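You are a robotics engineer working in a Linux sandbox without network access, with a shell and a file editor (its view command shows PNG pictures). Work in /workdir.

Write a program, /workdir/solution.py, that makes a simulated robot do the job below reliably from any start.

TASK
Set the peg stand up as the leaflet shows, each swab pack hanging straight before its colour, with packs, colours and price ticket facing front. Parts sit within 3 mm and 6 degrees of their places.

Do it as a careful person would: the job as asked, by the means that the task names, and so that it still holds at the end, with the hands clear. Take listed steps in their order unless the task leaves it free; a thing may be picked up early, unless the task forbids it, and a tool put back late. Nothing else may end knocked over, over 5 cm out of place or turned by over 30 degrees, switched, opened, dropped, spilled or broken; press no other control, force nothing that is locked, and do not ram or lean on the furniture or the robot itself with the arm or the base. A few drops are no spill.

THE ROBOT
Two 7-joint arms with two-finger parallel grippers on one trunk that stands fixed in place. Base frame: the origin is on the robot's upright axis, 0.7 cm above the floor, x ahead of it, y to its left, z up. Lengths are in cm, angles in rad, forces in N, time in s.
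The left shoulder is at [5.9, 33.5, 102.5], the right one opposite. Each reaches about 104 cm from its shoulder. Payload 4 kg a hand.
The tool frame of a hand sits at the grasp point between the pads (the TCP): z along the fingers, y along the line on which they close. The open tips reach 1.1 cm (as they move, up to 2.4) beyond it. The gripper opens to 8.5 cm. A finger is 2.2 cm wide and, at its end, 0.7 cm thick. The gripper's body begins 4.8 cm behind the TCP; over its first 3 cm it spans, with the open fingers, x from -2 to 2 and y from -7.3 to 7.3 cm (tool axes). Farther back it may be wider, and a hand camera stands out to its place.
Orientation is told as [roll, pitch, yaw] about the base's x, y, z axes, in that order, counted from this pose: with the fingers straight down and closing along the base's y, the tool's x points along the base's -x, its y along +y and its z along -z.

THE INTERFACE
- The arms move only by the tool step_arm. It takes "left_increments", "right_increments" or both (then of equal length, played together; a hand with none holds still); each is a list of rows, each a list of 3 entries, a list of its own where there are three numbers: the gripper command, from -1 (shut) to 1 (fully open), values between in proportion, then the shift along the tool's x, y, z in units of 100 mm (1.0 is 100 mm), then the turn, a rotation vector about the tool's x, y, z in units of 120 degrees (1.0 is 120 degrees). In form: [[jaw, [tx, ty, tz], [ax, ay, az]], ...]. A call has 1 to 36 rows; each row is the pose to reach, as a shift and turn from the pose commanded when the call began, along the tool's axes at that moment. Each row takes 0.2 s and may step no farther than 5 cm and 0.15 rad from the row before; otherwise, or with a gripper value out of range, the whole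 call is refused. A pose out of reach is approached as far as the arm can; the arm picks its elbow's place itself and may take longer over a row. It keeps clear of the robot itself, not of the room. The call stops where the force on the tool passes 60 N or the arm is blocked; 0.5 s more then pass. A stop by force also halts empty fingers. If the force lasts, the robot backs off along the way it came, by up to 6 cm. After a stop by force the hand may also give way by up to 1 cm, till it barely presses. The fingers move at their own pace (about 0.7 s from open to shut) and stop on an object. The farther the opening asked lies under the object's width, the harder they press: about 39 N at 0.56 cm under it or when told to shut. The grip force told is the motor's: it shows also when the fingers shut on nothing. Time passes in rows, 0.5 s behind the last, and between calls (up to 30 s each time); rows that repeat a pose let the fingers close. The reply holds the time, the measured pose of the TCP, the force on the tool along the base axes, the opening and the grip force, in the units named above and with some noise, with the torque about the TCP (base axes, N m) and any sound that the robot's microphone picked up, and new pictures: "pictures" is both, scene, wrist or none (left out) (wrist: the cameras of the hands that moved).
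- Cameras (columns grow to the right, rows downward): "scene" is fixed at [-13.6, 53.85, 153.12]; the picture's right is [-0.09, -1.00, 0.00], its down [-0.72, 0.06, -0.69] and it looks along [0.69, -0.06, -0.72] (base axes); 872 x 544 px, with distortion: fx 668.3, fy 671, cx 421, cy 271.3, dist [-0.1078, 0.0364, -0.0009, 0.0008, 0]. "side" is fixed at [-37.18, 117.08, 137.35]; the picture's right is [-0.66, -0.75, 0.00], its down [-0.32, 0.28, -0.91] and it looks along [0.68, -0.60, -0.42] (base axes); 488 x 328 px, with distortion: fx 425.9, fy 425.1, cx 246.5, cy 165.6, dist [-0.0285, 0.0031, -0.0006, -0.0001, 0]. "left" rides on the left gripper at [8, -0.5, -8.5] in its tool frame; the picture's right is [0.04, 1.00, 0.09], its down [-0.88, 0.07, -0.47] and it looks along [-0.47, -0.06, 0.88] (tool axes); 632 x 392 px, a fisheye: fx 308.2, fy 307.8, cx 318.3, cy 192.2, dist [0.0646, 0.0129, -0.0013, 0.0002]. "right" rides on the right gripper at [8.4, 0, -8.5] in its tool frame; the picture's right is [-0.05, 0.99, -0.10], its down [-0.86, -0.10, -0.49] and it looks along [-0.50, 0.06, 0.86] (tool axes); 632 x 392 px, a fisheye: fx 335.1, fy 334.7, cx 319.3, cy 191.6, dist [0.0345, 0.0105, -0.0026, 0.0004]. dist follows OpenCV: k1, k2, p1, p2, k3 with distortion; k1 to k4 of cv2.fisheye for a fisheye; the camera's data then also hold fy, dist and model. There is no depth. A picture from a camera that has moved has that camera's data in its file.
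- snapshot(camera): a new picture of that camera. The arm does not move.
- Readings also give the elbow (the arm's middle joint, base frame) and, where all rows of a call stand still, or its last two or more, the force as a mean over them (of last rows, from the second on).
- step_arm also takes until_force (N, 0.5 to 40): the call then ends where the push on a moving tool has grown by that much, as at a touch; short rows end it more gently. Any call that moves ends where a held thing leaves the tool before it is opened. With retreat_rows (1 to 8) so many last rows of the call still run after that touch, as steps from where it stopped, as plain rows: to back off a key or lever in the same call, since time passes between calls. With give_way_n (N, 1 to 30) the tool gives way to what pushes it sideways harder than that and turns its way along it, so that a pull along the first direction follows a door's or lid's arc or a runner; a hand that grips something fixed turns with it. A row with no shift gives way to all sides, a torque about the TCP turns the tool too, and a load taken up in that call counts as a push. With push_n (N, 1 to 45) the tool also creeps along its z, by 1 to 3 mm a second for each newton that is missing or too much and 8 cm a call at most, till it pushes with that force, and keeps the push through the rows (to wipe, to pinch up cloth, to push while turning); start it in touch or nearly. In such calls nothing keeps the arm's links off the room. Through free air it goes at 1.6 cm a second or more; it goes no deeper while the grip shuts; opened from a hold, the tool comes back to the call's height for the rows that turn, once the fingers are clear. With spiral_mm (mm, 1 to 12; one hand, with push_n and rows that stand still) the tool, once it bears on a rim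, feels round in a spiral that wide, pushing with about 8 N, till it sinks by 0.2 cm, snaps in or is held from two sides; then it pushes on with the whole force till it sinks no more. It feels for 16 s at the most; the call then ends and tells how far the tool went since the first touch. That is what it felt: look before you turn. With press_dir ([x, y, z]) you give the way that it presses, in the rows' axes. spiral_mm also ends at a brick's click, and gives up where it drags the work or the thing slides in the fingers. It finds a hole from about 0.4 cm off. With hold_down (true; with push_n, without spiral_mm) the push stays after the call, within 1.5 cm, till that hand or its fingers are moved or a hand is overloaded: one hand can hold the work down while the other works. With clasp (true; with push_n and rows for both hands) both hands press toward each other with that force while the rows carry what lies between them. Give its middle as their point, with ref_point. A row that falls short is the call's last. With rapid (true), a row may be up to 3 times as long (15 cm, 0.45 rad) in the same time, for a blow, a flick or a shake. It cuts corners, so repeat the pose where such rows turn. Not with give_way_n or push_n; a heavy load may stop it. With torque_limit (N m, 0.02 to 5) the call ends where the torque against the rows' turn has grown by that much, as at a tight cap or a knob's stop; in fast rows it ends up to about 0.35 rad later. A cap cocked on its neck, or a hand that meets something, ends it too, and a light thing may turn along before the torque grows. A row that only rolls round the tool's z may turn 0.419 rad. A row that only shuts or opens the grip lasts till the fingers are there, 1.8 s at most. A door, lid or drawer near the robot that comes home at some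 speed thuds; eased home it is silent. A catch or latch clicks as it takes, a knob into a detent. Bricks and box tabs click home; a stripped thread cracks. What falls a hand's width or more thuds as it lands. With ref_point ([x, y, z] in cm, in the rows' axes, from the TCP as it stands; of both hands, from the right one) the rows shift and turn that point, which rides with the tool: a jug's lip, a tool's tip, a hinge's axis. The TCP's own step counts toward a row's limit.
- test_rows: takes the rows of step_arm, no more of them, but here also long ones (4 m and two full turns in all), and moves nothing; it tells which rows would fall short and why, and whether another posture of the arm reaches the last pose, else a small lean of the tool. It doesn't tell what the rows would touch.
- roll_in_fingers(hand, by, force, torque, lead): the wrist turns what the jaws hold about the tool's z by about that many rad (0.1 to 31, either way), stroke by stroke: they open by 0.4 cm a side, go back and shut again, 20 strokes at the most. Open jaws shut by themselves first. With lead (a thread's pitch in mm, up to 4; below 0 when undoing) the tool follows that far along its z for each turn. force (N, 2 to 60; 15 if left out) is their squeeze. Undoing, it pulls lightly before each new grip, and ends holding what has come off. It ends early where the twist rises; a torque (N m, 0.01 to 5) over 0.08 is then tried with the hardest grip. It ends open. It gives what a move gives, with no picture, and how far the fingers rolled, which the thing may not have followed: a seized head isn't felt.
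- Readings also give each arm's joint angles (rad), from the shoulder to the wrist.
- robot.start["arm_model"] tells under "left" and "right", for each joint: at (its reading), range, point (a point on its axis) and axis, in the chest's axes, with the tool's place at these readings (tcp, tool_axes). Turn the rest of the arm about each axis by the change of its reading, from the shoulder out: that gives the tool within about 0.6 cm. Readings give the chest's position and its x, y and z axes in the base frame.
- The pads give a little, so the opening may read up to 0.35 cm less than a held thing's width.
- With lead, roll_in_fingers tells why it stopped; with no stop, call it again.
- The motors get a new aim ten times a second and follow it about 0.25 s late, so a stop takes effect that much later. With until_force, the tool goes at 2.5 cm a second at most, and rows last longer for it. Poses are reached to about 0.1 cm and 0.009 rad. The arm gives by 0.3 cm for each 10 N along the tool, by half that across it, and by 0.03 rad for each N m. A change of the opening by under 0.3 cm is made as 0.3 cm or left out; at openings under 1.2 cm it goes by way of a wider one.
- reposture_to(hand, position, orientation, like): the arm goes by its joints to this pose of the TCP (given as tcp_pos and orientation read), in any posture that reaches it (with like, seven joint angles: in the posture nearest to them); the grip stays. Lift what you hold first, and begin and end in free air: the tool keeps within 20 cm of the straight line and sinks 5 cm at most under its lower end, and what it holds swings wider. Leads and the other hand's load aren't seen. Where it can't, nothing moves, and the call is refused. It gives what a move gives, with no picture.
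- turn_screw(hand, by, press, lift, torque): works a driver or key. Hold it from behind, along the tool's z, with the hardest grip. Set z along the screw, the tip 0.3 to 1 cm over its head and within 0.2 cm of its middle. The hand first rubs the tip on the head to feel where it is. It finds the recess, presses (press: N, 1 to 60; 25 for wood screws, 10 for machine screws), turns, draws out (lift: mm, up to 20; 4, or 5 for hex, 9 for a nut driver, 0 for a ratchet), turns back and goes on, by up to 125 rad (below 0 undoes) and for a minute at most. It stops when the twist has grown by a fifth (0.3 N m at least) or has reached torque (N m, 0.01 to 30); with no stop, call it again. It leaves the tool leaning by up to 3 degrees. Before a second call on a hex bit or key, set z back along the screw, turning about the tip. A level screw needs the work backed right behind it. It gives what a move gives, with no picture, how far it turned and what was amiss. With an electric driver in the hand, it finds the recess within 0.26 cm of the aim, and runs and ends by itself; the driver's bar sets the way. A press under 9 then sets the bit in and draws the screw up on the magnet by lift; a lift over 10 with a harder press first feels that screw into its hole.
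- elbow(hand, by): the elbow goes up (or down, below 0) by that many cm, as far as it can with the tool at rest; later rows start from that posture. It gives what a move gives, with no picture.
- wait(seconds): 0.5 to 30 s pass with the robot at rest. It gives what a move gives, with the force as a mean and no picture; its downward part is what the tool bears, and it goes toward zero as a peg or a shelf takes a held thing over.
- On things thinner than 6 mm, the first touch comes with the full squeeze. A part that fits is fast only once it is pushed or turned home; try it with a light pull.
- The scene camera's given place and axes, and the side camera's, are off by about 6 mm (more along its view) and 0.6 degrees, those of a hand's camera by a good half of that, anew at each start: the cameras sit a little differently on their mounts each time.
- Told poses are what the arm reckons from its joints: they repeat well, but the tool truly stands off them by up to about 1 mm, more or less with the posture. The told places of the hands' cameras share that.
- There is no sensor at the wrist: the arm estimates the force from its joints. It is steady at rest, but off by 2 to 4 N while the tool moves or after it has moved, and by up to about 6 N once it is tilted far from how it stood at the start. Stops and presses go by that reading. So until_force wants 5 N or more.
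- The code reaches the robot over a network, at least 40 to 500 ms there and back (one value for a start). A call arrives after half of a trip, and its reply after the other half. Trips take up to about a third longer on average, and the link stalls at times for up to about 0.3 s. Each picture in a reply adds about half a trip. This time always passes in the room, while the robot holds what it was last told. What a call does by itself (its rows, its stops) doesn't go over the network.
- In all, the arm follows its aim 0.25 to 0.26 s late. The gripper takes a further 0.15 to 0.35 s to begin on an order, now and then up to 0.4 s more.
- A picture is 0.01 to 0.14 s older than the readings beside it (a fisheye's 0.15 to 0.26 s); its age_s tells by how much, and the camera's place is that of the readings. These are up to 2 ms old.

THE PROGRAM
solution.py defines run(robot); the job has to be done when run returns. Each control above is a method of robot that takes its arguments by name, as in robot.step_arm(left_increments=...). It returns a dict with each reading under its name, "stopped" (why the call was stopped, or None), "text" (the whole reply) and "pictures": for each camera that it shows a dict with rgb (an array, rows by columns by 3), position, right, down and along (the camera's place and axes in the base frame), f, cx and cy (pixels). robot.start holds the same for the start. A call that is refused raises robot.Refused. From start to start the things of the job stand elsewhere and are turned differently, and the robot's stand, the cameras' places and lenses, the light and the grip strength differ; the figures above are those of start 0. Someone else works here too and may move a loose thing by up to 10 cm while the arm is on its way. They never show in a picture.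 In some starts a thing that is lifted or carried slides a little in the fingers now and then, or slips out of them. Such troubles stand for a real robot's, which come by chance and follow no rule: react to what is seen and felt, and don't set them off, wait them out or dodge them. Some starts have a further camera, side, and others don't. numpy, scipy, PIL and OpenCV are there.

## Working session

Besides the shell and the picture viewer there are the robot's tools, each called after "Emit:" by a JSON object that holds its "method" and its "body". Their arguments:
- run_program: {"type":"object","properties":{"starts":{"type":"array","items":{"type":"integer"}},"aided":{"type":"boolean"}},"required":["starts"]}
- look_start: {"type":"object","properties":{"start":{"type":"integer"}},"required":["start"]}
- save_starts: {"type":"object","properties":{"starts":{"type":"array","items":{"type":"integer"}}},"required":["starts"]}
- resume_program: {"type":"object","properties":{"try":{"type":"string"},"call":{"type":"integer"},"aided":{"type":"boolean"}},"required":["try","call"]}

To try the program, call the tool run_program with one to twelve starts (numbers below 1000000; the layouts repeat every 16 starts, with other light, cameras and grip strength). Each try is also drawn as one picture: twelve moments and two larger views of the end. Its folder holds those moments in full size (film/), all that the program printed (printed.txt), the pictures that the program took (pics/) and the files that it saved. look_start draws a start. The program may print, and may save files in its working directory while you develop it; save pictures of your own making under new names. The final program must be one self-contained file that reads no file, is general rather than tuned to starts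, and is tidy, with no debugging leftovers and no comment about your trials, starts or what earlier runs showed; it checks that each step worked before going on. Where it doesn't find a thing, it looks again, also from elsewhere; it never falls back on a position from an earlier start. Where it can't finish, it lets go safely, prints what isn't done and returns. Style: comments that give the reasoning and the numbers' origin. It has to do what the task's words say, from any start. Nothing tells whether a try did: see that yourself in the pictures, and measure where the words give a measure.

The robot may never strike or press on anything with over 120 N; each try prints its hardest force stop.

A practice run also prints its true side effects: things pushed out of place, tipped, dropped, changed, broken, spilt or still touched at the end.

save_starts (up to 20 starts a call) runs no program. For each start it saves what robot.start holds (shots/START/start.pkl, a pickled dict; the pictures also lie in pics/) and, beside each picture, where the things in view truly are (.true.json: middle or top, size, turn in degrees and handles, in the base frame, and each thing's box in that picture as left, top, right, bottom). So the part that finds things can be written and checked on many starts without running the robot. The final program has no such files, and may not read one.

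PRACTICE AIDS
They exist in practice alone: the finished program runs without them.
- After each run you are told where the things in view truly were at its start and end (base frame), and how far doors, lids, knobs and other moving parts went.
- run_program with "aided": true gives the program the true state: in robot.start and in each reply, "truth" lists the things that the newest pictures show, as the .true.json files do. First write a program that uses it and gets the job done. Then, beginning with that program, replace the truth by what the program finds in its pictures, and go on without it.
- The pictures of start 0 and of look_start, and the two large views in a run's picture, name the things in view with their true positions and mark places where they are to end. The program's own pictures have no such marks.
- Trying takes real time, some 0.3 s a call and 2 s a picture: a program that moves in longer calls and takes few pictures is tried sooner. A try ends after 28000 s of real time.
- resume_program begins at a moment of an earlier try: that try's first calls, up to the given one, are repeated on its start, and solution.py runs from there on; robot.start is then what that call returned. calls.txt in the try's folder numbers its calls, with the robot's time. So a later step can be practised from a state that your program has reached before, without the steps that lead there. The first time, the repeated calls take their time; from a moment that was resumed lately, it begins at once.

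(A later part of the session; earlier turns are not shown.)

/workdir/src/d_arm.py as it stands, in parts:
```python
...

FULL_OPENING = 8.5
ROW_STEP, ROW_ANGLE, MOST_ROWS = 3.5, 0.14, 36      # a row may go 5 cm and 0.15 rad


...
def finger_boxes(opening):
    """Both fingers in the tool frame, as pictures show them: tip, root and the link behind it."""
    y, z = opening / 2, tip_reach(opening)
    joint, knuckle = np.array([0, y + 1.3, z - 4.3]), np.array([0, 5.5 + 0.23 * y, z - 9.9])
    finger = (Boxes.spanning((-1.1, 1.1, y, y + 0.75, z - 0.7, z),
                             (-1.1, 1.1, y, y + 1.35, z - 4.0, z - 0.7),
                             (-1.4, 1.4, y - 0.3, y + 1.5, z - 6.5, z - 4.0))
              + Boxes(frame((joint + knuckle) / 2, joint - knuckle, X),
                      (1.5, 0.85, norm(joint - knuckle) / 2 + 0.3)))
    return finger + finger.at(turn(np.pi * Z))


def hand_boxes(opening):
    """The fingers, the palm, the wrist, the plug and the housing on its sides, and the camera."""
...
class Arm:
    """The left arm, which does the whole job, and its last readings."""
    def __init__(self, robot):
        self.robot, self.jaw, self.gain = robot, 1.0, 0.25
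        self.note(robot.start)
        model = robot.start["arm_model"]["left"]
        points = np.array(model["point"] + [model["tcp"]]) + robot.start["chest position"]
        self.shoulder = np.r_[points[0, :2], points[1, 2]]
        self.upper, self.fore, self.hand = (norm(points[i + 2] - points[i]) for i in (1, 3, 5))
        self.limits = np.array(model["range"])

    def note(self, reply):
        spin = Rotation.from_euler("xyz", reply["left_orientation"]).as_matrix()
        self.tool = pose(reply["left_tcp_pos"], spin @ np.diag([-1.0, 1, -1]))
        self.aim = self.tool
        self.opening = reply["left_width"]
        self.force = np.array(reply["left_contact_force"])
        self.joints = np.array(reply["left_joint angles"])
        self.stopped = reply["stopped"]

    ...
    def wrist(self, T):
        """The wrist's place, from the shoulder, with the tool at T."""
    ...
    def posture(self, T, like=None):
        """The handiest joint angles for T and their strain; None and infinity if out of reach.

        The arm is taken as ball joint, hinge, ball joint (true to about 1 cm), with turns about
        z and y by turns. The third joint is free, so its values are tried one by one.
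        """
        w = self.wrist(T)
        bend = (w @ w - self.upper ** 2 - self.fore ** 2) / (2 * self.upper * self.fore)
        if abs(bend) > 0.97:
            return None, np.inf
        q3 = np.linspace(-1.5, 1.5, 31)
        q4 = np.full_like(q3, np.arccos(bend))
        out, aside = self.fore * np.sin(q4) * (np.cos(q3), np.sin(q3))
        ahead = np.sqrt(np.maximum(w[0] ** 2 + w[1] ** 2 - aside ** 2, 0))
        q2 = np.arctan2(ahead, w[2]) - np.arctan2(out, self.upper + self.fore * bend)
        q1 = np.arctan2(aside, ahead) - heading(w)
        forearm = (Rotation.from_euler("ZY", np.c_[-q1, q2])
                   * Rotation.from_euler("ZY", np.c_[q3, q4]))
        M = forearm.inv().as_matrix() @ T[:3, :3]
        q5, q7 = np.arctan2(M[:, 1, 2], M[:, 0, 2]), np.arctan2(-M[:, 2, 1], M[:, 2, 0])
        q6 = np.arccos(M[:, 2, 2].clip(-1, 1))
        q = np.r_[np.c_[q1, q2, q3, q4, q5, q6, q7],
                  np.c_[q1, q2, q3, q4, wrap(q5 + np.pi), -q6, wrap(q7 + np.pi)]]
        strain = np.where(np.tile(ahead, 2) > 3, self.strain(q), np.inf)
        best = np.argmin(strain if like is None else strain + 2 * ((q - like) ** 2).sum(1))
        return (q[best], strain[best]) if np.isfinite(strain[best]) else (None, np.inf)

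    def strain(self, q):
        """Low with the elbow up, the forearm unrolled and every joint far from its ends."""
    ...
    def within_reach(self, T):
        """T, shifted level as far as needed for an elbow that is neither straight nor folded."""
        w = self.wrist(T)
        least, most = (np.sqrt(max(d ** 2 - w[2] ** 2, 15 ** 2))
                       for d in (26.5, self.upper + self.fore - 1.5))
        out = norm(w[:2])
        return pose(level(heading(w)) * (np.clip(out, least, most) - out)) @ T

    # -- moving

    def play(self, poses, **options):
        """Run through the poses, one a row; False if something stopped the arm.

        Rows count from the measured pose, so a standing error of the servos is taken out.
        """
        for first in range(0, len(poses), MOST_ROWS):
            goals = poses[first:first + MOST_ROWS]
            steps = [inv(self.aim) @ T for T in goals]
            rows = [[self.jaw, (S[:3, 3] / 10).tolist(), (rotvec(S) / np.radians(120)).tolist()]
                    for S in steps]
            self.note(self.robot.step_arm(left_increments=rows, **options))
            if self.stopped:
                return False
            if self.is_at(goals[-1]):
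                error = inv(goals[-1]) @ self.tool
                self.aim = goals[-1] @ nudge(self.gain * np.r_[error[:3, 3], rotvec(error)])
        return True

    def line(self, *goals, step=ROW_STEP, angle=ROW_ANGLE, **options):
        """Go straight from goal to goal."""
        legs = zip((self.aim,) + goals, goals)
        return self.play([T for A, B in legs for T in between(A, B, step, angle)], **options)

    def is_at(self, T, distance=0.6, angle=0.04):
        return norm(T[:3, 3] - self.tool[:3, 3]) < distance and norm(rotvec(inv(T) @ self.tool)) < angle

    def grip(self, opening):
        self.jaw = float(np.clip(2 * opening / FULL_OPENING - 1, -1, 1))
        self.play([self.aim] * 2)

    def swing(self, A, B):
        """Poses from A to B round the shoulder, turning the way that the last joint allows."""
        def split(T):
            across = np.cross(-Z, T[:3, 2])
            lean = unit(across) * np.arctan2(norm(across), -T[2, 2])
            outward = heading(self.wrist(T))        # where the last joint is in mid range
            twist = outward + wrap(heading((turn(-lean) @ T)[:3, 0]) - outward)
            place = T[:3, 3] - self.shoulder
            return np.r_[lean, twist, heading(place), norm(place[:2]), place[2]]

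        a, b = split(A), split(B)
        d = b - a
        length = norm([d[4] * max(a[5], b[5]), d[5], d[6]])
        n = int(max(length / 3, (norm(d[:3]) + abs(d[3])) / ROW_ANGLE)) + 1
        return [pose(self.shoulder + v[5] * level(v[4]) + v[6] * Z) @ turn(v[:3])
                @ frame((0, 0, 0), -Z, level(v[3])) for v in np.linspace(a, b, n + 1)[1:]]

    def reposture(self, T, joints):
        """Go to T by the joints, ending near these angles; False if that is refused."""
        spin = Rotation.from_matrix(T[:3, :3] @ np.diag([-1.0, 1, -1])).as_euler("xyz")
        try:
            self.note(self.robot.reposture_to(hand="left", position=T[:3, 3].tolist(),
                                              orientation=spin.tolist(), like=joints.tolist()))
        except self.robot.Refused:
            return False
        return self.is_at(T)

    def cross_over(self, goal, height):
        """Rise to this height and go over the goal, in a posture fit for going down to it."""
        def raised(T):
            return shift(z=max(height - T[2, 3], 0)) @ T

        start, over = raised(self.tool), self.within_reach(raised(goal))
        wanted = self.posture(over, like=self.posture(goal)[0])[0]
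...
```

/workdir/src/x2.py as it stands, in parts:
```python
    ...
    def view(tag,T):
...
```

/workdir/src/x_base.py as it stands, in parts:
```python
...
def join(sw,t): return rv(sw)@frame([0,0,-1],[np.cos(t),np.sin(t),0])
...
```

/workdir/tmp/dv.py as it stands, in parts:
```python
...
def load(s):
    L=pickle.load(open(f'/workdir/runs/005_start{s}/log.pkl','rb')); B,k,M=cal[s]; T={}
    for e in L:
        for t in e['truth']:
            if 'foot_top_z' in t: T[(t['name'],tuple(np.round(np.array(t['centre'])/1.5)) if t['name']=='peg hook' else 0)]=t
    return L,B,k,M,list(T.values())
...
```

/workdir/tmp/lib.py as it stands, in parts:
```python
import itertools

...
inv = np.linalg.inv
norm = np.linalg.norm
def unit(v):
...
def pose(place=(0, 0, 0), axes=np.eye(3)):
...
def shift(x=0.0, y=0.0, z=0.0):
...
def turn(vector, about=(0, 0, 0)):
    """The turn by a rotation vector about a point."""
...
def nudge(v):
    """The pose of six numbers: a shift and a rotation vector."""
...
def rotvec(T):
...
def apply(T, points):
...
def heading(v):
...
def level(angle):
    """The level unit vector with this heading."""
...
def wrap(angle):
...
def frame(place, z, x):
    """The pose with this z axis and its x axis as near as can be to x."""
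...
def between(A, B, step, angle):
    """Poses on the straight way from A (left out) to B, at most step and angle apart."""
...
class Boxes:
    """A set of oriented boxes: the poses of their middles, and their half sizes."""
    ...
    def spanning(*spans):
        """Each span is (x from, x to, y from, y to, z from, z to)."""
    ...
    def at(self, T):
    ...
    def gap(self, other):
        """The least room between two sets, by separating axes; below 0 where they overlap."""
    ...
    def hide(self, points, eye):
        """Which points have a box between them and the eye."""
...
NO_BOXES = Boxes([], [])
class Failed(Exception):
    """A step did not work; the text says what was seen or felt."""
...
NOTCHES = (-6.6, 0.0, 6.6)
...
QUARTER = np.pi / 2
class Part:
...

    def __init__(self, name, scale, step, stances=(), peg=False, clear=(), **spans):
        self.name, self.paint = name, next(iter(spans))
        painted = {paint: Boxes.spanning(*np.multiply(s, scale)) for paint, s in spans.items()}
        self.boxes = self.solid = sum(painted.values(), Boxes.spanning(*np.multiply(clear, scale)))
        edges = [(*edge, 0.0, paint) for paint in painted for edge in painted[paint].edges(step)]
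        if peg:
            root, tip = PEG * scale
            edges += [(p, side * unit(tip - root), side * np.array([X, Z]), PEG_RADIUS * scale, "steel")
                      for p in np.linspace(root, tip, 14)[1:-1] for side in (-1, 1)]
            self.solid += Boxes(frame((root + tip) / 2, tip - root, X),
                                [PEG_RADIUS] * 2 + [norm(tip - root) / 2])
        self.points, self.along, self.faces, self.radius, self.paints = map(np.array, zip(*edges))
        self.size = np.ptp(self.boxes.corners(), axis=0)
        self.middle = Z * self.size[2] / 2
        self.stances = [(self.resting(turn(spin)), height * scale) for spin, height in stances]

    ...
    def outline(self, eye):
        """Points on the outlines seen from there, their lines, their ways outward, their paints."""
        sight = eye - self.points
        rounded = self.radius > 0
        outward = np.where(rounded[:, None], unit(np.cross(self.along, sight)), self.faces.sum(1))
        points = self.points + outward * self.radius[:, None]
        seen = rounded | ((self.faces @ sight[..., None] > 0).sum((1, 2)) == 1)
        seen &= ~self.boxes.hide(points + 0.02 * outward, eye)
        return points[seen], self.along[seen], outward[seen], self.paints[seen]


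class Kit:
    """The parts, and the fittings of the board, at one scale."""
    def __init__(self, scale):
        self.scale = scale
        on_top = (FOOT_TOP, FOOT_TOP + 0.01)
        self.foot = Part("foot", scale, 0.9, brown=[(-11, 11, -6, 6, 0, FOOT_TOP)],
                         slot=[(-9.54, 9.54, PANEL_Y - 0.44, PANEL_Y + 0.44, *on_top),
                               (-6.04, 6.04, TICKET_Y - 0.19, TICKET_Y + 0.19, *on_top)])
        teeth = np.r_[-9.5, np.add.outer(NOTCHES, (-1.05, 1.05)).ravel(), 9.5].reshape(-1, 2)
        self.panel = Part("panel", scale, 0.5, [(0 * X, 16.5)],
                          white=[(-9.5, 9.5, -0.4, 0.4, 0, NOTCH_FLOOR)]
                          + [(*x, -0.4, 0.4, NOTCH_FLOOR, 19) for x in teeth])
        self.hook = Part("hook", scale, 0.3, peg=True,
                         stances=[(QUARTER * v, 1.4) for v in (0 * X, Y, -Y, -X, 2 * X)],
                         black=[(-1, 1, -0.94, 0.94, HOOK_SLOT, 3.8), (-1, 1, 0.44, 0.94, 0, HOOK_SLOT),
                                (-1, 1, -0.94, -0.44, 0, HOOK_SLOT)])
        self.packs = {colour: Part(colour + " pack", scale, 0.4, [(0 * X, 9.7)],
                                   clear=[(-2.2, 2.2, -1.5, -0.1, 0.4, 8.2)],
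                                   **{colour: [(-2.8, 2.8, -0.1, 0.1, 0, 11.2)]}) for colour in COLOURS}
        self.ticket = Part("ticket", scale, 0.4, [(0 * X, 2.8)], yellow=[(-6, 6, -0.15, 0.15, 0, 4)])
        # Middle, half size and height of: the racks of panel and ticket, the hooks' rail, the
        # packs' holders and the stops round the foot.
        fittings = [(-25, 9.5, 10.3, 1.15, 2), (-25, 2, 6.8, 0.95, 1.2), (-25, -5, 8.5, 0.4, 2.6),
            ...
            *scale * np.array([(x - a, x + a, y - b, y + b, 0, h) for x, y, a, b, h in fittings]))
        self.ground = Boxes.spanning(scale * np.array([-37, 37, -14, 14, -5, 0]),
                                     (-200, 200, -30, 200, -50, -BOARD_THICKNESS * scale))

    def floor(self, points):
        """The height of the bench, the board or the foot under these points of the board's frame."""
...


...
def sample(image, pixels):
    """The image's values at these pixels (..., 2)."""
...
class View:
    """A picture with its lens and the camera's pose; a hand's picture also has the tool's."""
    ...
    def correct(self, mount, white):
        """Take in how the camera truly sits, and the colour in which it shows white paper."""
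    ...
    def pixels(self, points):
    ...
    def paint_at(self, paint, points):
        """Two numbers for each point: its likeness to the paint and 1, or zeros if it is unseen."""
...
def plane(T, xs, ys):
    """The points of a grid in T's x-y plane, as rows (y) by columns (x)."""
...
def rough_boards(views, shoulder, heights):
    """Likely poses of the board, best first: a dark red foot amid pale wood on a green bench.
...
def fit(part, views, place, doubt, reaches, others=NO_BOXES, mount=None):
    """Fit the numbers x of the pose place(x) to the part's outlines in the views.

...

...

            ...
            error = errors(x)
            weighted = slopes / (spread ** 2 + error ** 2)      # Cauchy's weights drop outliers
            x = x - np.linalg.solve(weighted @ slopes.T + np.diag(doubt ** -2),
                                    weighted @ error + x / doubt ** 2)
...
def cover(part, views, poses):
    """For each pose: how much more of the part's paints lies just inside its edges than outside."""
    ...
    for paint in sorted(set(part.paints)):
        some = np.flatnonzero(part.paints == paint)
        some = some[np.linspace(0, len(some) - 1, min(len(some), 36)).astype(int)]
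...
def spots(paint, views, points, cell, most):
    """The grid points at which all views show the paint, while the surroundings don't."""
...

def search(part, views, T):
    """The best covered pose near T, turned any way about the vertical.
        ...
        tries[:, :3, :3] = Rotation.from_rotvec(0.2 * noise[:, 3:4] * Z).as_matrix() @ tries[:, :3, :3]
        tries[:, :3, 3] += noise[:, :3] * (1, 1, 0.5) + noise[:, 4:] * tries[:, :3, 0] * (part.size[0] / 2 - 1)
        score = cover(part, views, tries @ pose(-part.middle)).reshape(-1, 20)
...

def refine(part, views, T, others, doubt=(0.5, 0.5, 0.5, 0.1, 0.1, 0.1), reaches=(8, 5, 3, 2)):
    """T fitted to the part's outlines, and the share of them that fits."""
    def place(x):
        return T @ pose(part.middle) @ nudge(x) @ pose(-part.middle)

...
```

```bash
cd /workdir && python - <<'E'
s=open('src/d_arm.py').read()
a=s.index("    # -- moving")
s=s[:a]+'''    # -- moving

    def play(self, poses, **options):
        """Run through the poses, one a row; False if something stopped the arm.

        Rows count from the pose last commanded, the aim. It is known as long as the arm got there.
        """
        for first in range(0, len(poses), MOST_ROWS):
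            goals = poses[first:first + MOST_ROWS]
            rows = [[self.jaw, (S[:3, 3] / 10).tolist(), (rotvec(S) / np.radians(120)).tolist()]
                    for S in inv(self.aim) @ goals]
            self.note(self.robot.step_arm(left_increments=rows, **options))
            if self.stopped:
                return False
            if self.is_at(goals[-1]):
                self.aim = goals[-1]
        return True

    def line(self, *goals, step=ROW_STEP, angle=ROW_ANGLE, **options):
        """Go straight from goal to goal."""
        legs = zip((self.aim,) + goals, goals)
        return self.play([T for A, B in legs for T in between(A, B, step, angle)], **options)

    def is_at(self, T):
        return norm(T[:3, 3] - self.tool[:3, 3]) < 0.8 and norm(rotvec(inv(T) @ self.tool)) < 0.05

    def grip(self, opening):
        self.jaw = float(np.clip(2 * opening / FULL_OPENING - 1, -1, 1))
        self.play([self.aim] * 2)

    def swing(self, A, B):
        """Poses from A to B round the shoulder, turning the way that the last joint allows."""
        def split(T):
            across = np.cross(-Z, T[:3, 2])
            lean = unit(across) * np.arctan2(norm(across), -T[2, 2])
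            outward = heading(self.wrist(T))        # where the last joint is in mid range
            twist = outward + wrap(heading((turn(-lean) @ T)[:3, 0]) - outward)
            place = T[:3, 3] - self.shoulder
            return np.r_[lean, twist, heading(place), norm(place[:2]), place[2]]

        a, b = split(A), split(B)
        d = b - a
        length = norm([d[4] * max(a[5], b[5]), d[5], d[6]])
        n = int(max(length / ROW_STEP, (norm(d[:3]) + abs(d[3])) / ROW_ANGLE)) + 1
        return [self.within_reach(pose(self.shoulder + v[5] * level(v[4]) + v[6] * Z) @ turn(v[:3])
                                  @ frame((0, 0, 0), -Z, level(v[3])))
                for v in np.linspace(a, b, n + 1)[1:-1]] + [B]

    def reposture(self, T, joints):
        """Go to T by the joints, ending near these angles; nothing moves if that is refused."""
        spin = Rotation.from_matrix(T[:3, :3] @ FINGERS_DOWN).as_euler("xyz")
        log("reposture", self.joints, joints, self.is_at(T))  #dev
        with contextlib.suppress(self.robot.Refused):
            self.note(self.robot.reposture_to(hand="left", position=T[:3, 3].tolist(),
                                              orientation=spin.tolist(), like=joints.tolist()))


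'''
s=s.replace("self.robot, self.jaw, self.gain = robot, 1.0, 0.25","self.robot, self.jaw = robot, 1.0")
s=s.replace("spin @ np.diag([-1.0, 1, -1]))\n        self.aim = self.tool","spin @ FINGERS_DOWN)").replace('self.tool = pose(reply["left_tcp_pos"]','self.tool = self.aim = pose(reply["left_tcp_pos"]')
s=s.replace("FULL_OPENING = 8.5\n","FULL_OPENING = 8.5\nFINGERS_DOWN = np.diag([-1.0, 1, -1])               # the tool's axes at orientation zero\n")
s=s.replace("if abs(bend) > 0.97:","if abs(bend) > 0.98:").replace("self.upper + self.fore - 1.5","self.upper + self.fore - 2")
open('src/d_arm.py','w').write(s)
s=open('src/a_geom.py').read().replace("import itertools","import contextlib\nimport itertools"); open('src/a_geom.py','w').write(s)

s=open('src/b_models.py').read()
s=s.replace('''        seen &= ~self.boxes.hide(points + 0.02 * outward, eye)
''','''        # An edge counts only if the line of sight grazes it and meets the part nowhere else.
        seen &= ~self.boxes.hide(points + 0.04 * outward - sight, eye)
''')
s=s.replace("peg=False, clear=(), **spans):","peg=False, clear=(), bare=0, **spans):")
s=s.replace('''        self.size = np.ptp''','''        self.bare = self.points[:, 2] >= bare * scale
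        self.size = np.ptp''')
s=s.replace('''[(0 * X, 16.5)],''','''[(0 * X, 16.5)], bare=3,''').replace('''[(0 * X, 9.7)],''','''[(0 * X, 9.7)], bare=8.6,''').replace('''[(0 * X, 2.8)], yellow''','''[(0 * X, 2.8)], bare=1.5,
                           yellow''')
s=s.replace('''        self.ground =''','''        # Behind the board stands the leaflet, leaning back by 20 degrees.
        self.leaflet = Boxes.spanning((-20, 50, 0, 9, 0, 29)).at(shift(y=19) @ turn(-0.35 * X))
        self.ground =''')
open('src/b_models.py','w').write(s)

s=open('src/c_find.py').read()
s=s.replace("np.flatnonzero(part.paints == paint)","np.flatnonzero((part.paints == paint) & part.bare)")
s=s.replace("def refine(part, views, T, others, doubt=(0.5, 0.5, 0.5, 0.1, 0.1, 0.1), reaches=(8, 5, 3, 2)):","def refine(part, views, T, others, doubt, about=(0, 0, 0), reaches=(8, 5, 3, 2)):")
s=s.replace("return T @ pose(part.middle) @ nudge(x) @ pose(-part.middle)","return T @ pose(x[:3]) @ turn(x[3:], about)")
open('src/c_find.py','w').write(s)
s=open('src/c_fit.py').read()
s=s.replace('''            weighted = slopes / (spread ** 2 + error ** 2)      # Cauchy's weights drop outliers
''','''            # Cauchy's weights drop outliers; some five points in a row err alike and count as one.
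            weighted = slopes / (spread ** 2 + error ** 2) / 5
''')
open('src/c_fit.py','w').write(s)
E
cat > src/e_bench.py <<'E'
# ---------------------------------------------------------------- looking and getting about

# Poses of the hand in the board's frame: place, the side that the camera is on, and the fingers'
# lean toward that side (degrees). The survey keeps 5 cm over the panel, the tallest part. The
# views of the foot differ in side and lean as much as they can, which shows how the camera sits.
SURVEY = (((-12, -15, 25), 180, 15), ((-36, -12, 25), 180, 15), ((-28, 11, 26), 90, 0),
          ((0, -2, 27), 90, 15), ((24, -6, 25), 90, 20), ((6, -14, 25), 0, 10))
FOOT_VIEWS = (((4, 0, 9), 0, -15), ((0, 0, 10), 0, 25), ((-2, 0, 10), 90, 10),
              ((0, 0, 10), 180, 25), ((-4, 0, 9), 180, -15))
AREA = np.array([(-56, -22), (44, 24)])     # where parts may be: the board and the bench round it


def hand_pose(place, side, lean):
    side, lean = level(np.radians(side)), np.radians(lean)
    return frame(place, side * np.sin(lean) - Z * np.cos(lean), side)


class Thing:
    """A part at a pose."""

    def __init__(self, part, T, merit=1.0):
        self.part, self.pose, self.merit = part, T, merit

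    @property
    def middle(self):
        return apply(self.pose, self.part.middle)

    @property
    def solid(self):
        return self.part.solid.at(self.pose)


class Bench:
    """What is known of the workplace, and the ways to look at it and to move over it."""

    def __init__(self, robot):
        self.robot, self.arm = robot, Arm(robot)
        self.mount, self.white = np.eye(4), (200, 200, 200)
        self.lens = inv(self.arm.tool) @ View(robot.start["pictures"]["left"]).told
        self.board, self.kit = None, Kit(0.97)
        self.loose, self.built = [], []
        self.load = None                    # the Thing in the hand, with its pose in the tool frame

    def obstacles(self, but=None):
        things = [thing.solid for thing in self.loose + self.built if thing is not but]
        return sum(things, self.kit.fittings.at(self.board))

    def body(self):
        """The hand with what it holds, in the tool frame."""
        return hand_boxes(self.arm.opening) + (self.load.solid if self.load else NO_BOXES)

    def room(self, poses):
        """The least room that the hand and its load have at these poses."""
        body, around = self.body(), self.obstacles() + (self.kit.leaflet + self.kit.ground).at(self.board)
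        return min(body.at(T).gap(around) for T in poses)

    def go(self, goal):
        """Go to a pose in free air: directly if it is near and the way is clear, else over the top
        of everything, which is safe even if something has been moved meanwhile."""
        arm = self.arm
        wanted = arm.posture(goal)[0]
        if wanted is None:
            raise Failed("a pose is out of reach")
        way = arm.swing(arm.aim, goal)
        near = norm(goal[:3, 3] - arm.aim[:3, 3]) < 30 and arm.strain(arm.joints) < 2
        if not near or self.room(way) < min(2.5, self.room([arm.aim, goal]) - 0.2):
            def raised(T):
                return arm.within_reach(shift(z=max(height - T[2, 3], 0)) @ T)

            corners = self.body().corners()
            height = self.obstacles().corners()[:, 2].max() + 3.5 - min((corners @ T[2, :3]).min() for T in way)
            start, over = raised(arm.aim), raised(goal)
            self.follow([start] + arm.swing(start, over))
            # Left to itself the arm drifts toward its joints' ends; set it right while up here.
            posture = arm.posture(over, like=wanted)[0]
            if posture is not None and (not arm.is_at(over) or abs(arm.joints - posture).max() > 0.7):
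                arm.reposture(over, posture)
            if not arm.is_at(over):
                raise Failed("the arm did not get over its goal")
            way = [goal]
        self.follow(way + [goal])
        if not arm.is_at(goal):
            raise Failed("the arm fell short of its goal")

    def follow(self, way):
        if not self.arm.line(*way):
            raise Failed(f"the arm was stopped on its way ({self.arm.stopped})")

    # -- pictures

    def look(self):
        picture = self.robot.snapshot(camera="left")["pictures"]["left"]
        return View(picture, self.arm.tool, self.arm.opening).correct(self.mount, self.white)

    def tour(self, poses):
        """Pictures from those of the poses that can be reached, each raised till it has room."""
        views = []
        for T in poses:
            for up in range(0, 20, 3):
                goal = self.arm.within_reach(shift(z=up) @ T)
                if self.room([goal]) > 3 and self.arm.posture(goal)[1] < 3:
                    self.go(goal)
                    views.append(self.look())
                    break
        return views

    def viewpoint(self, target, direction, distance):
        """A handy pose with the camera that way from the target, as near as there is room for."""
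        outward = np.degrees(heading(target - self.arm.shoulder))
        options = []
        for far, side, lean in itertools.product((0, 4, 9, 15), range(-120, 121, 30), (-15, 0, 15, 30, 45)):
            T = hand_pose((0, 0, 0), outward + side, lean)
            T[:3, 3] = target + (distance + far) * unit(direction) - (T @ self.lens)[:3, 3]
            # The target shows best a little above the picture's middle, clear of the fingers.
            across, down, _ = unit(apply(inv(T @ self.lens), target))
            if abs(across) < 0.55 and abs(down + 0.08) < 0.25:
                cost = (self.arm.posture(T)[1] + far / 6 + across ** 2 + 8 * (down + 0.08) ** 2
                        + 0.15 * norm(rotvec(inv(T) @ self.arm.tool)))
                options.append((cost, T))
        for cost, T in sorted(options, key=lambda option: option[0]):
            if cost < 6 and self.room([T, shift(z=8) @ T]) > 3 and np.allclose(self.arm.within_reach(T), T):
                return T
        return None

    def look_at(self, target, directions, distance):
        views = []
        for direction in directions:
            T = self.viewpoint(target, direction, distance)
            views += self.tour([] if T is None else [T])
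        return views

    # -- the board and the camera

    def fit_foot(self, views, reaches):
        """Fit the foot's pose, the kit's scale and the camera's mount to all the views at once."""
        def board(x):
            return self.board @ shift(*x[:3]) @ turn(x[3] * Z)

        x, share = fit(self.kit.foot, views, lambda x: board(x) @ np.diag([1 + x[4]] * 3 + [1]),
                       (3, 3, 2, 0.06, 0.03) + (0.4,) * 3 + (0.007,) * 3, reaches,
                       sum((thing.solid for thing in self.loose), NO_BOXES), lambda x: nudge(x[5:]))
        self.board, self.kit, self.mount = board(x), Kit(self.kit.scale * (1 + x[4])), nudge(x[5:])
        log("foot", x, share, self.kit.scale, self.board[:3, 3], np.degrees(heading(self.board[:3, 0])))  #dev
        return share

    def find_board(self):
        """Find the board roughly from the fixed cameras, then exactly from above, and its parts."""
        pictures = [View(picture) for picture in self.robot.start["pictures"].values()]
        heights = self.arm.shoulder[2] - np.arange(20, 42, 2)
        for _ in range(3):
            self.board = rough_boards(pictures, self.arm.shoulder, heights)[0]
            views = self.tour([self.board @ hand_pose(*view) for view in SURVEY])
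            if views and self.fit_foot(views, (30, 22, 15, 10, 6, 4, 3, 2)) > 0.5:
                break
            pictures += views
            self.kit, self.mount = Kit(0.97), np.eye(4)
        else:
            raise Failed("the stand's foot was not found")
        # The brighter part of the board's label, between its letters, is white paper.
        label = plane(self.board, *self.kit.scale * np.linspace((-5, -12.8), (5, -11.4), 20).T).reshape(-1, 3)
        colours = np.concatenate([sample(view.rgb, view.pixels(label)) for view in views])
        self.white = np.median(colours[colours[:, 2] >= np.quantile(colours[:, 2], 0.7)], 0)
        self.take_stock([view.correct(self.mount, self.white) for view in views])
        views += self.tour([self.board @ hand_pose(*view) for view in FOOT_VIEWS])
        self.fit_foot(views, (14, 9, 6, 4, 3, 2))

    # -- the parts

    def find(self, part, views, area):
        """Bring the list of loose things up to date for this part in this area of the board's frame."""
        def in_area(thing):
            place = apply(inv(self.board), thing.middle)[:2]
            return ((place > area[0] - 1) & (place < area[1] + 1)).all()

        self.loose = [thing for thing in self.loose if thing.part.name != part.name or not in_area(thing)]
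        hook, cell, found = part.name == "hook", 0.4, []
        # A hook may rest askew across an edge; the other parts stand on their undersides.
        doubt = (0.5, 0.5, 0.5, 0.06, 0.06, 0.06) if hook else (0.5, 0.5, 0.05, 0.02, 0.005, 0.1)
        grid = plane(np.eye(4), *(np.arange(*ends, cell) for ends in area.T))
        height = part.stances[0][1]
        grid[..., 2] = self.kit.floor(grid) + height
        for spot in spots(part.paint, views, apply(self.board, grid), cell, 7 if hook else 3):
            showing = [view for view in views if view.paint_at(part.paint, spot[None])[0, 1] > 0.5]
            nearest = sorted(showing, key=lambda view: norm(view.camera[:3, 3] - spot))[:4]
            for stance, _ in part.stances:
                T = search(part, nearest, pose(spot - height * Z) @ stance, 0.5 * hook)
                T, share = refine(part, nearest, T, self.obstacles(), doubt)
                found.append(Thing(part, T, share ** 2 * cover(part, nearest, T[None])[0]))
                found[-1].dev = share, nearest  #dev
        for thing in sorted(found, key=lambda thing: -thing.merit):
            if thing.merit > 0.07 and in_area(thing) and all(
                    norm(thing.middle - other.middle) > max(0.6 * part.size[0], 2.2)
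                    for other in self.loose if other.part.name == part.name):
                self.loose.append(thing)
                report(self, "found", thing, thing.dev[1], thing.dev[0], sorted([round(t.merit, 2) for t in found if norm(t.middle - thing.middle) < 2.2])[::-1][:3])  #dev

    def take_stock(self, views):
        kit, done = self.kit, [thing.part.name for thing in self.built]
        self.loose = []
        for part in (kit.panel, *kit.packs.values(), kit.ticket, kit.hook):
            if done.count(part.name) < (len(NOTCHES) if part is kit.hook else 1):
                self.find(part, views, AREA)

    def inspect(self, thing):
        """Look closely from three sides for a part where it was last seen, and round about.

        Gives the nearest such thing that is there now, or None, and the views.
        """
        part = self.kit.named(thing.part.name)
        if part is self.kit.hook:
            across, target, distance = level(heading(thing.middle - self.arm.shoulder) + QUARTER), thing.middle, 20
        else:
            across, target = thing.pose[:3, 1], apply(thing.pose, 0.7 * part.size[2] * Z)
            distance = 16 + 0.5 * part.size[2]
        across = across * np.sign(across @ ((self.arm.tool @ self.lens)[:3, 3] - target))
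        views = self.look_at(target, [Z + 0.5 * across, Z, Z - 0.5 * across], distance)
        place = apply(inv(self.board), thing.middle)[:2]
        if len(views) < 2:
            raise Failed(f"there is no room to look at the {part.name}")
        self.find(part, views, (place + [[-11], [11]]).clip(*AREA))
        near = [other for other in self.loose if other.part is part and norm(other.middle - thing.middle) < 13]
        return min(near, key=lambda other: norm(other.middle - thing.middle), default=None), views


E
python - <<'E'
s=open('/workdir/src/c_find.py').read()
s=s.replace("def search(part, views, T):","def search(part, views, T, rise):").replace("(1, 1, 0.5)","(1, 1, rise)")
open('/workdir/src/c_find.py','w').write(s)
s=open('/workdir/src/b_models.py').read()
s=s.replace('''    def floor(self''','''    def named(self, name):
        return next(part for part in (self.panel, self.hook, self.ticket, *self.packs.values()) if part.name == name)

    def floor(self''')
open('/workdir/src/b_models.py','w').write(s)
E
cat > src/z_dev.py <<'E'
import pickle, time, traceback, os, inspect as _insp
np.set_printoptions(precision=3,suppress=True,linewidth=220)
_D=dict(n=0,t=0,pics=[],truth={},k=0,out=None)
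def log(*a):
    if _D['out'] is None: _D['out']=open('dbg.txt','w')
    print('[%d %.0fs]'%(_D['n'],_D['t']),*[round(float(x),3) if isinstance(x,(float,np.floating)) else x for x in a],file=_D['out'],flush=True)
class Rec:
    def __init__(s,r): s._r=r; s.start=r.start; s.Refused=r.Refused
    def __getattr__(s,name):
        f=getattr(s._r,name)
        def call(**k):
            _D['n']+=1; d=f(**k); _D['t']=d.get('time_s',_D['t'])
            if name=='snapshot':
                a=_D['job'].arm; _D['truth']=d.get('truth',[])
                _D['pics'].append(dict(tag='/'.join(x.function for x in _insp.stack(0)[2:6]),n=_D['n'],pic=d['pictures'][k['camera']],tool=a.tool,w=a.opening,truth=d.get('truth',[])))
            else:
                extra=[l for l in d['text'].split('\n') if not l.startswith(('left','right','time_s','chest'))]
                if d['stopped'] or extra: log('   >>',str(d['stopped'])[:70],[l[:150] for l in extra if str(d['stopped'])[:20] not in l])
            return d
        return call
def _crop(v,part,T,centre,half):
    c=v.pixels(apply(T,centre)[None])[0]; k=160/half
    A=np.array([[k,0,k*(half-c[0])],[0,k,k*(half-c[1])]]); im=cv2.warpAffine((255*(v.rgb*200/v.white/255).clip(0,1)**.7).astype(np.uint8)[:,:,::-1],A,(320,320),flags=cv2.INTER_CUBIC)
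    P=apply(T,part.outline(apply(inv(T),v.camera[:3,3]))[0]); P=P[~v.fingers.hide(P,v.camera[:3,3])]
    for p in v.pixels(P): cv2.circle(im,tuple(np.int32((A@np.r_[p,1])*16).tolist()),16,(255,0,255) if 'green' in part.name else (0,255,0),-1,cv2.LINE_AA,4)
    return im
def report(job,tag,thing,views,*more):
    T=thing.pose; C=thing.part.solid.corners(); c=(C.min(0)+C.max(0))/2; mid=apply(T,c); key=thing.part.name.split()[0]
    tr=[t for t in _D['truth'] if key in t['name'].split()]; e=''
    if tr:
        t=min(tr,key=lambda t:norm(t['centre']-mid)); e='ERR %s yaw %.0f/%s tilt %.0f/%s'%(((mid-t['centre'])@job.board[:3,:3]).round(2),np.degrees(heading(T[:3,0])),t.get('yaw'),np.degrees(np.arccos(T[2,2].clip(-1,1))),t.get('tilt'))
    L=inv(job.board)@T; log('#%d'%_D['k'],tag,thing.part.name,'m%.2f'%thing.merit,L[:3,3].round(2),np.degrees(rotvec(L)).round(1),*more,e)
    for v in views[:3]:
        px=v.pixels(apply(T,C)).clip(0,(632,392)); im=_crop(v,thing.part,T,c,np.clip(abs(px-v.pixels(mid[None])).max()*1.15,30,200))
        cv2.putText(im,'%d %s'%(_D['k'],tag),(3,14),0,.5,(0,255,255),1,cv2.LINE_AA); _D.setdefault('crops',[]).append((_D['k'],tag,thing.part.name,cv2.imencode('.jpg',im)[1]))
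    _D['k']+=1
def checkpoint(job,name):
    r=job.robot; job.robot=job.arm.robot=None
    for t in job.loose+job.built: t.__dict__.pop('dev',None)
    def flat(t): return None if t is None else (t.part.name,t.pose,t.merit)
    st={k:v for k,v in job.__dict__.items() if k not in('arm','kit','loose','built','load')}
    pickle.dump((st,job.arm.__dict__,job.kit.scale,[flat(t) for t in job.loose],[flat(t) for t in job.built],flat(job.load),_D['n']),open('cp_%s.pkl'%name,'wb'))
    job.robot=job.arm.robot=r; log('CHECKPOINT',name,'cpu %.0f'%time.process_time())
def restore(path,robot):
    st,arm,k,loose,built,load,n=pickle.load(open(path,'rb')); job=Job.__new__(Job); job.__dict__.update(st); job.arm=Arm.__new__(Arm); job.arm.__dict__.update(arm); job.kit=Kit(k)
    mk=lambda t:t and Thing(job.kit.named(t[0]),*t[1:]); job.loose=[mk(t) for t in loose]; job.built=[mk(t) for t in built]; job.load=mk(load); job.robot=job.arm.robot=robot; _D['n']=n
    return job
def run(robot):
    robot=Rec(robot); job=_D['job']=restore(RESUME,robot) if RESUME else Job(robot)
    try: job.run()
    except Exception: log(traceback.format_exc()); raise
    finally:
        checkpoint(job,'end'); pickle.dump(_D['pics'],open('log.pkl','wb')); pickle.dump(_D.get('crops',[]),open('crops.pkl','wb'))
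E
cat > src/f_job.py <<'E'
class Job(Bench):
    def run(self):
        self.find_board()
        checkpoint(self, "board")  #dev
        for t in sorted(self.loose,key=lambda t:apply(inv(self.board),t.middle)[0]):
            log('inspect',t.part.name); self.inspect(t)


E
cat > mk.sh <<'E'
cd /workdir; cat src/a_geom.py src/b_models.py src/c_vision.py src/c_fit.py src/c_find.py src/d_arm.py src/e_bench.py src/f_job.py > tmp/all.py
(cat tmp/all.py; echo "RESUME='$1'"; cat src/z_dev.py) > tmp/lib.py; cp tmp/lib.py solution.py
E
cat > tmp/crops.py <<'E'
import sys,pickle,cv2,numpy as np,glob,re
# crops.py 'run glob' regex-on-"k tag name" [cols]
ims=[]
for d in sorted(glob.glob('/workdir/runs/'+sys.argv[1])):
    for k,tag,name,j in pickle.load(open(d+'/crops.pkl','rb')):
        if re.search(sys.argv[2],f'{k} {tag} {name}'):
            im=cv2.imdecode(j,1); cv2.putText(im,d.split('start')[-1],(3,314),0,.5,(0,255,255),1,cv2.LINE_AA); ims.append(im)
print(len(ims)); ims=ims[:30]; cols=min(6,len(ims))
while len(ims)%cols: ims.append(ims[0]*0)
cv2.imwrite('/workdir/tmp/a.jpg',np.vstack([np.hstack(ims[i:i+cols]) for i in range(0,len(ims),cols)]))
E
sh mk.sh; python -c "import solution"
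```

```text
(no output)
```

Emit:
{"method": "run_program", "body": {"starts": [5], "aided": true}}

```text
start 5: the program ran to its end; ended at 139 s after 75 calls; force stops 0; side effects: none; picture: runs/008_start5/film.png
truly, at the start (base frame, cm): back panel middle [48.0, 71.9, 82.3], turned 129.0 degrees; peg hook middle [32.4, 72.9, 74.6], turned 24.0 degrees; blue swab pack middle [61.2, 29.7, 78.7], turned -51.0 degrees; peg hook middle [31.1, 51.8, 73.5], turned -73.0 degrees; green swab pack middle [73.5, 25.8, 78.7], turned -51.0 degrees; peg hook middle [63.4, 56.0, 75.2], turned -148.0 degrees; orange swab pack middle [72.1, 38.5, 78.7], turned -51.0 degrees; price ticket middle [42.6, 67.5, 75.3], turned 129.0 degrees; stand foot middle [55.9, 48.2, 74.7], turned -51.0 degrees; peg stand board middle [55.9, 48.2, 74.2], turned -51.0 degrees
truly, at the end (base frame, cm): back panel middle [48.0, 71.9, 82.3], turned 129.0 degrees; peg hook middle [32.4, 72.9, 74.6], turned 24.0 degrees; blue swab pack middle [61.2, 29.7, 78.7], turned -51.0 degrees; peg hook middle [31.1, 51.8, 73.5], turned -73.0 degrees; green swab pack middle [73.5, 25.8, 78.7], turned -51.0 degrees; peg hook middle [63.4, 56.0, 75.2], turned -148.0 degrees; orange swab pack middle [72.1, 38.5, 78.7], turned -51.0 degrees; price ticket middle [42.6, 67.5, 75.3], turned 129.0 degrees; stand foot middle [55.9, 48.2, 74.7], turned -51.0 degrees; peg stand board middle [55.9, 48.2, 74.2], turned -51.0 degrees; peg stand leaflet middle [91.4, 57.5, 85.9], turned -53.0 degrees; tip viewer board middle [66.6, 55.0, 54.9], turned -51.0 degrees
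```

```bash
cd /workdir; cat runs/008_start5/dbg.txt | sed 's/np.float..//g' | cut -c1-200; tail -3 runs/008_start5/calls.txt
```

```text
[13 23s] foot [-1.986 -1.477  0.665  0.006 -0.046 -0.366  0.086 -0.001  0.005  0.006  0.005] 0.816 0.925 [55.99  48.361 73.145] -50.642
[13 23s] #0 found panel m0.21 [-23.32   8.9    0.15] [ 0.6 -0.2  0.3] 0.782 [(0.21)] ERR [-0.09  0.05 -0.22] yaw -50/129.0 tilt 1/0
[13 23s] #1 found blue pack m0.20 [17.71 -6.94 -0.02] [   0.     0.  -178.2] 0.653 [(0.2), (0.15)] ERR [-0.04  1.51 -0.39] yaw 131/-51.0 tilt 0/0
[13 23s] #2 found green pack m0.11 [28.46 -0.19 -0.01] [-1.1  0.  -0.9] 0.7 [(0.11)] ERR [-0.09  0.03 -0.37] yaw -52/-51.0 tilt 1/0
[13 23s] #3 found orange pack m0.28 [17.66  7.07 -0.03] [ -0.   -1.2 179.2] 0.868 [(0.28), (0.26)] ERR [-0.18  1.44 -0.4 ] yaw 129/-51.0 tilt 1/0
[13 23s] #4 found ticket m0.14 [-23.27   1.74  -0.06] [   0.    1. -179.] 0.614 [(0.14), (0.14), (0.14)] ERR [ 0.02 -0.07 -0.37] yaw 130/129.0 tilt 1/0
[13 23s] #5 found hook m0.43 [ 0.98 10.49  0.01] [  0.8   2.7 -95.7] 0.815 [(0.43), (0.17), (0.16)] ERR [-0.09  0.08 -0.23] yaw -146/-148.0 tilt 2/0
[13 23s] #6 found hook m0.23 [-36.15  -2.05  -0.92] [-2.1 -1.4 75.7] 0.832 [(0.23), (0.11), (0.1)] ERR [-0.04  0.08 -0.53] yaw 25/24.0 tilt 2/4
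[13 23s] #7 found hook m0.13 [-16.26 -15.1    0.1 ] [ 67.1  72.4 -68.1] 0.678 [(0.13), (0.12), (0.05)] ERR [-0.05  0.1  -0.21] yaw 104/-73.0 tilt 91/90
[23 44s] foot [ 0.032 -0.014  0.316 -0.002 -0.    -0.248  0.021 -0.243  0.001  0.003  0.007] 0.856 0.925 [56.    48.328 73.46 ] -50.758
[23 44s] CHECKPOINT board cpu 7
[23 44s] inspect hook
[30 58s] #8 found hook m0.29 [-36.23  -2.12  -0.84] [-1.9 -2.6 74. ] 0.755 [(0.29), (0.11), (0.08)] ERR [-0.13 -0.03 -0.11] yaw 23/24.0 tilt 3/4
[30 58s] inspect panel
[36 68s] #9 found panel m0.37 [-23.33   8.78   0.13] [-0.1  0.1  0.1] 0.881 [(0.37), (0.36)] ERR [-0.01  0.08  0.07] yaw -51/129.0 tilt 0/0
[36 68s] inspect ticket
[43 78s] #10 found ticket m0.32 [-23.31   1.83   0.01] [  0.2  -0.7 179.9] 0.797 [(0.32), (0.32)] ERR [0.02 0.06 0.02] yaw 129/129.0 tilt 0/0
[43 78s] inspect hook
[46 84s] reposture [ 0.625  0.819  1.609  1.815 -0.565  1.424 -1.553] [-0.199  0.333  0.1    1.785  0.159  1.218 -2.439] True
[51 93s] #11 found hook m0.22 [-16.22 -15.11  -0.06] [ 64.3  72.8 -69.6] 0.756 [(0.22), (0.09), (0.08)] ERR [0.01 0.09 0.07] yaw 146/-73.0 tilt 89/90
[51 93s] inspect hook
[57 109s] #12 found hook m0.35 [ 0.85 10.48 -0.06] [ -0.4   2.4 -96.5] 0.736 [(0.35), (0.22), (0.07)] ERR [-0.15  0.12  0.03] yaw -147/-148.0 tilt 2/0
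[57 109s] inspect orange pack
[63 119s] #13 found orange pack m0.29 [17.71  6.87  0.01] [-0.5  0.1 -0.1] 0.911 [(0.29), (0.29)] ERR [-0.08  0.02 -0.04] yaw -51/-51.0 tilt 0/0
[63 119s] inspect blue pack
[69 130s] #14 found blue pack m0.16 [17.66 -6.85 -0.02] [  -0.2    1.3 -179.9] 0.609 [(0.16), (0.15)] ERR [-0.05  1.48 -0.08] yaw 129/-51.0 tilt 1/0
[69 130s] inspect green pack
[75 138s] #15 found green pack m0.39 [28.4  -0.1  -0.04] [-0.7  0.   0.3] 0.936 [(0.39), (0.38)] ERR [-0.11  0.02 -0.09] yaw -50/-51.0 tilt 1/0
[75 138s] CHECKPOINT end cpu 14
73 135.2 s snapshot
74 138.3 s step_arm
75 138.6 s snapshot
```

```bash
cd /workdir && python tmp/crops.py '008*' '^(8|9|1[0-5]) '
```

```text
24
```

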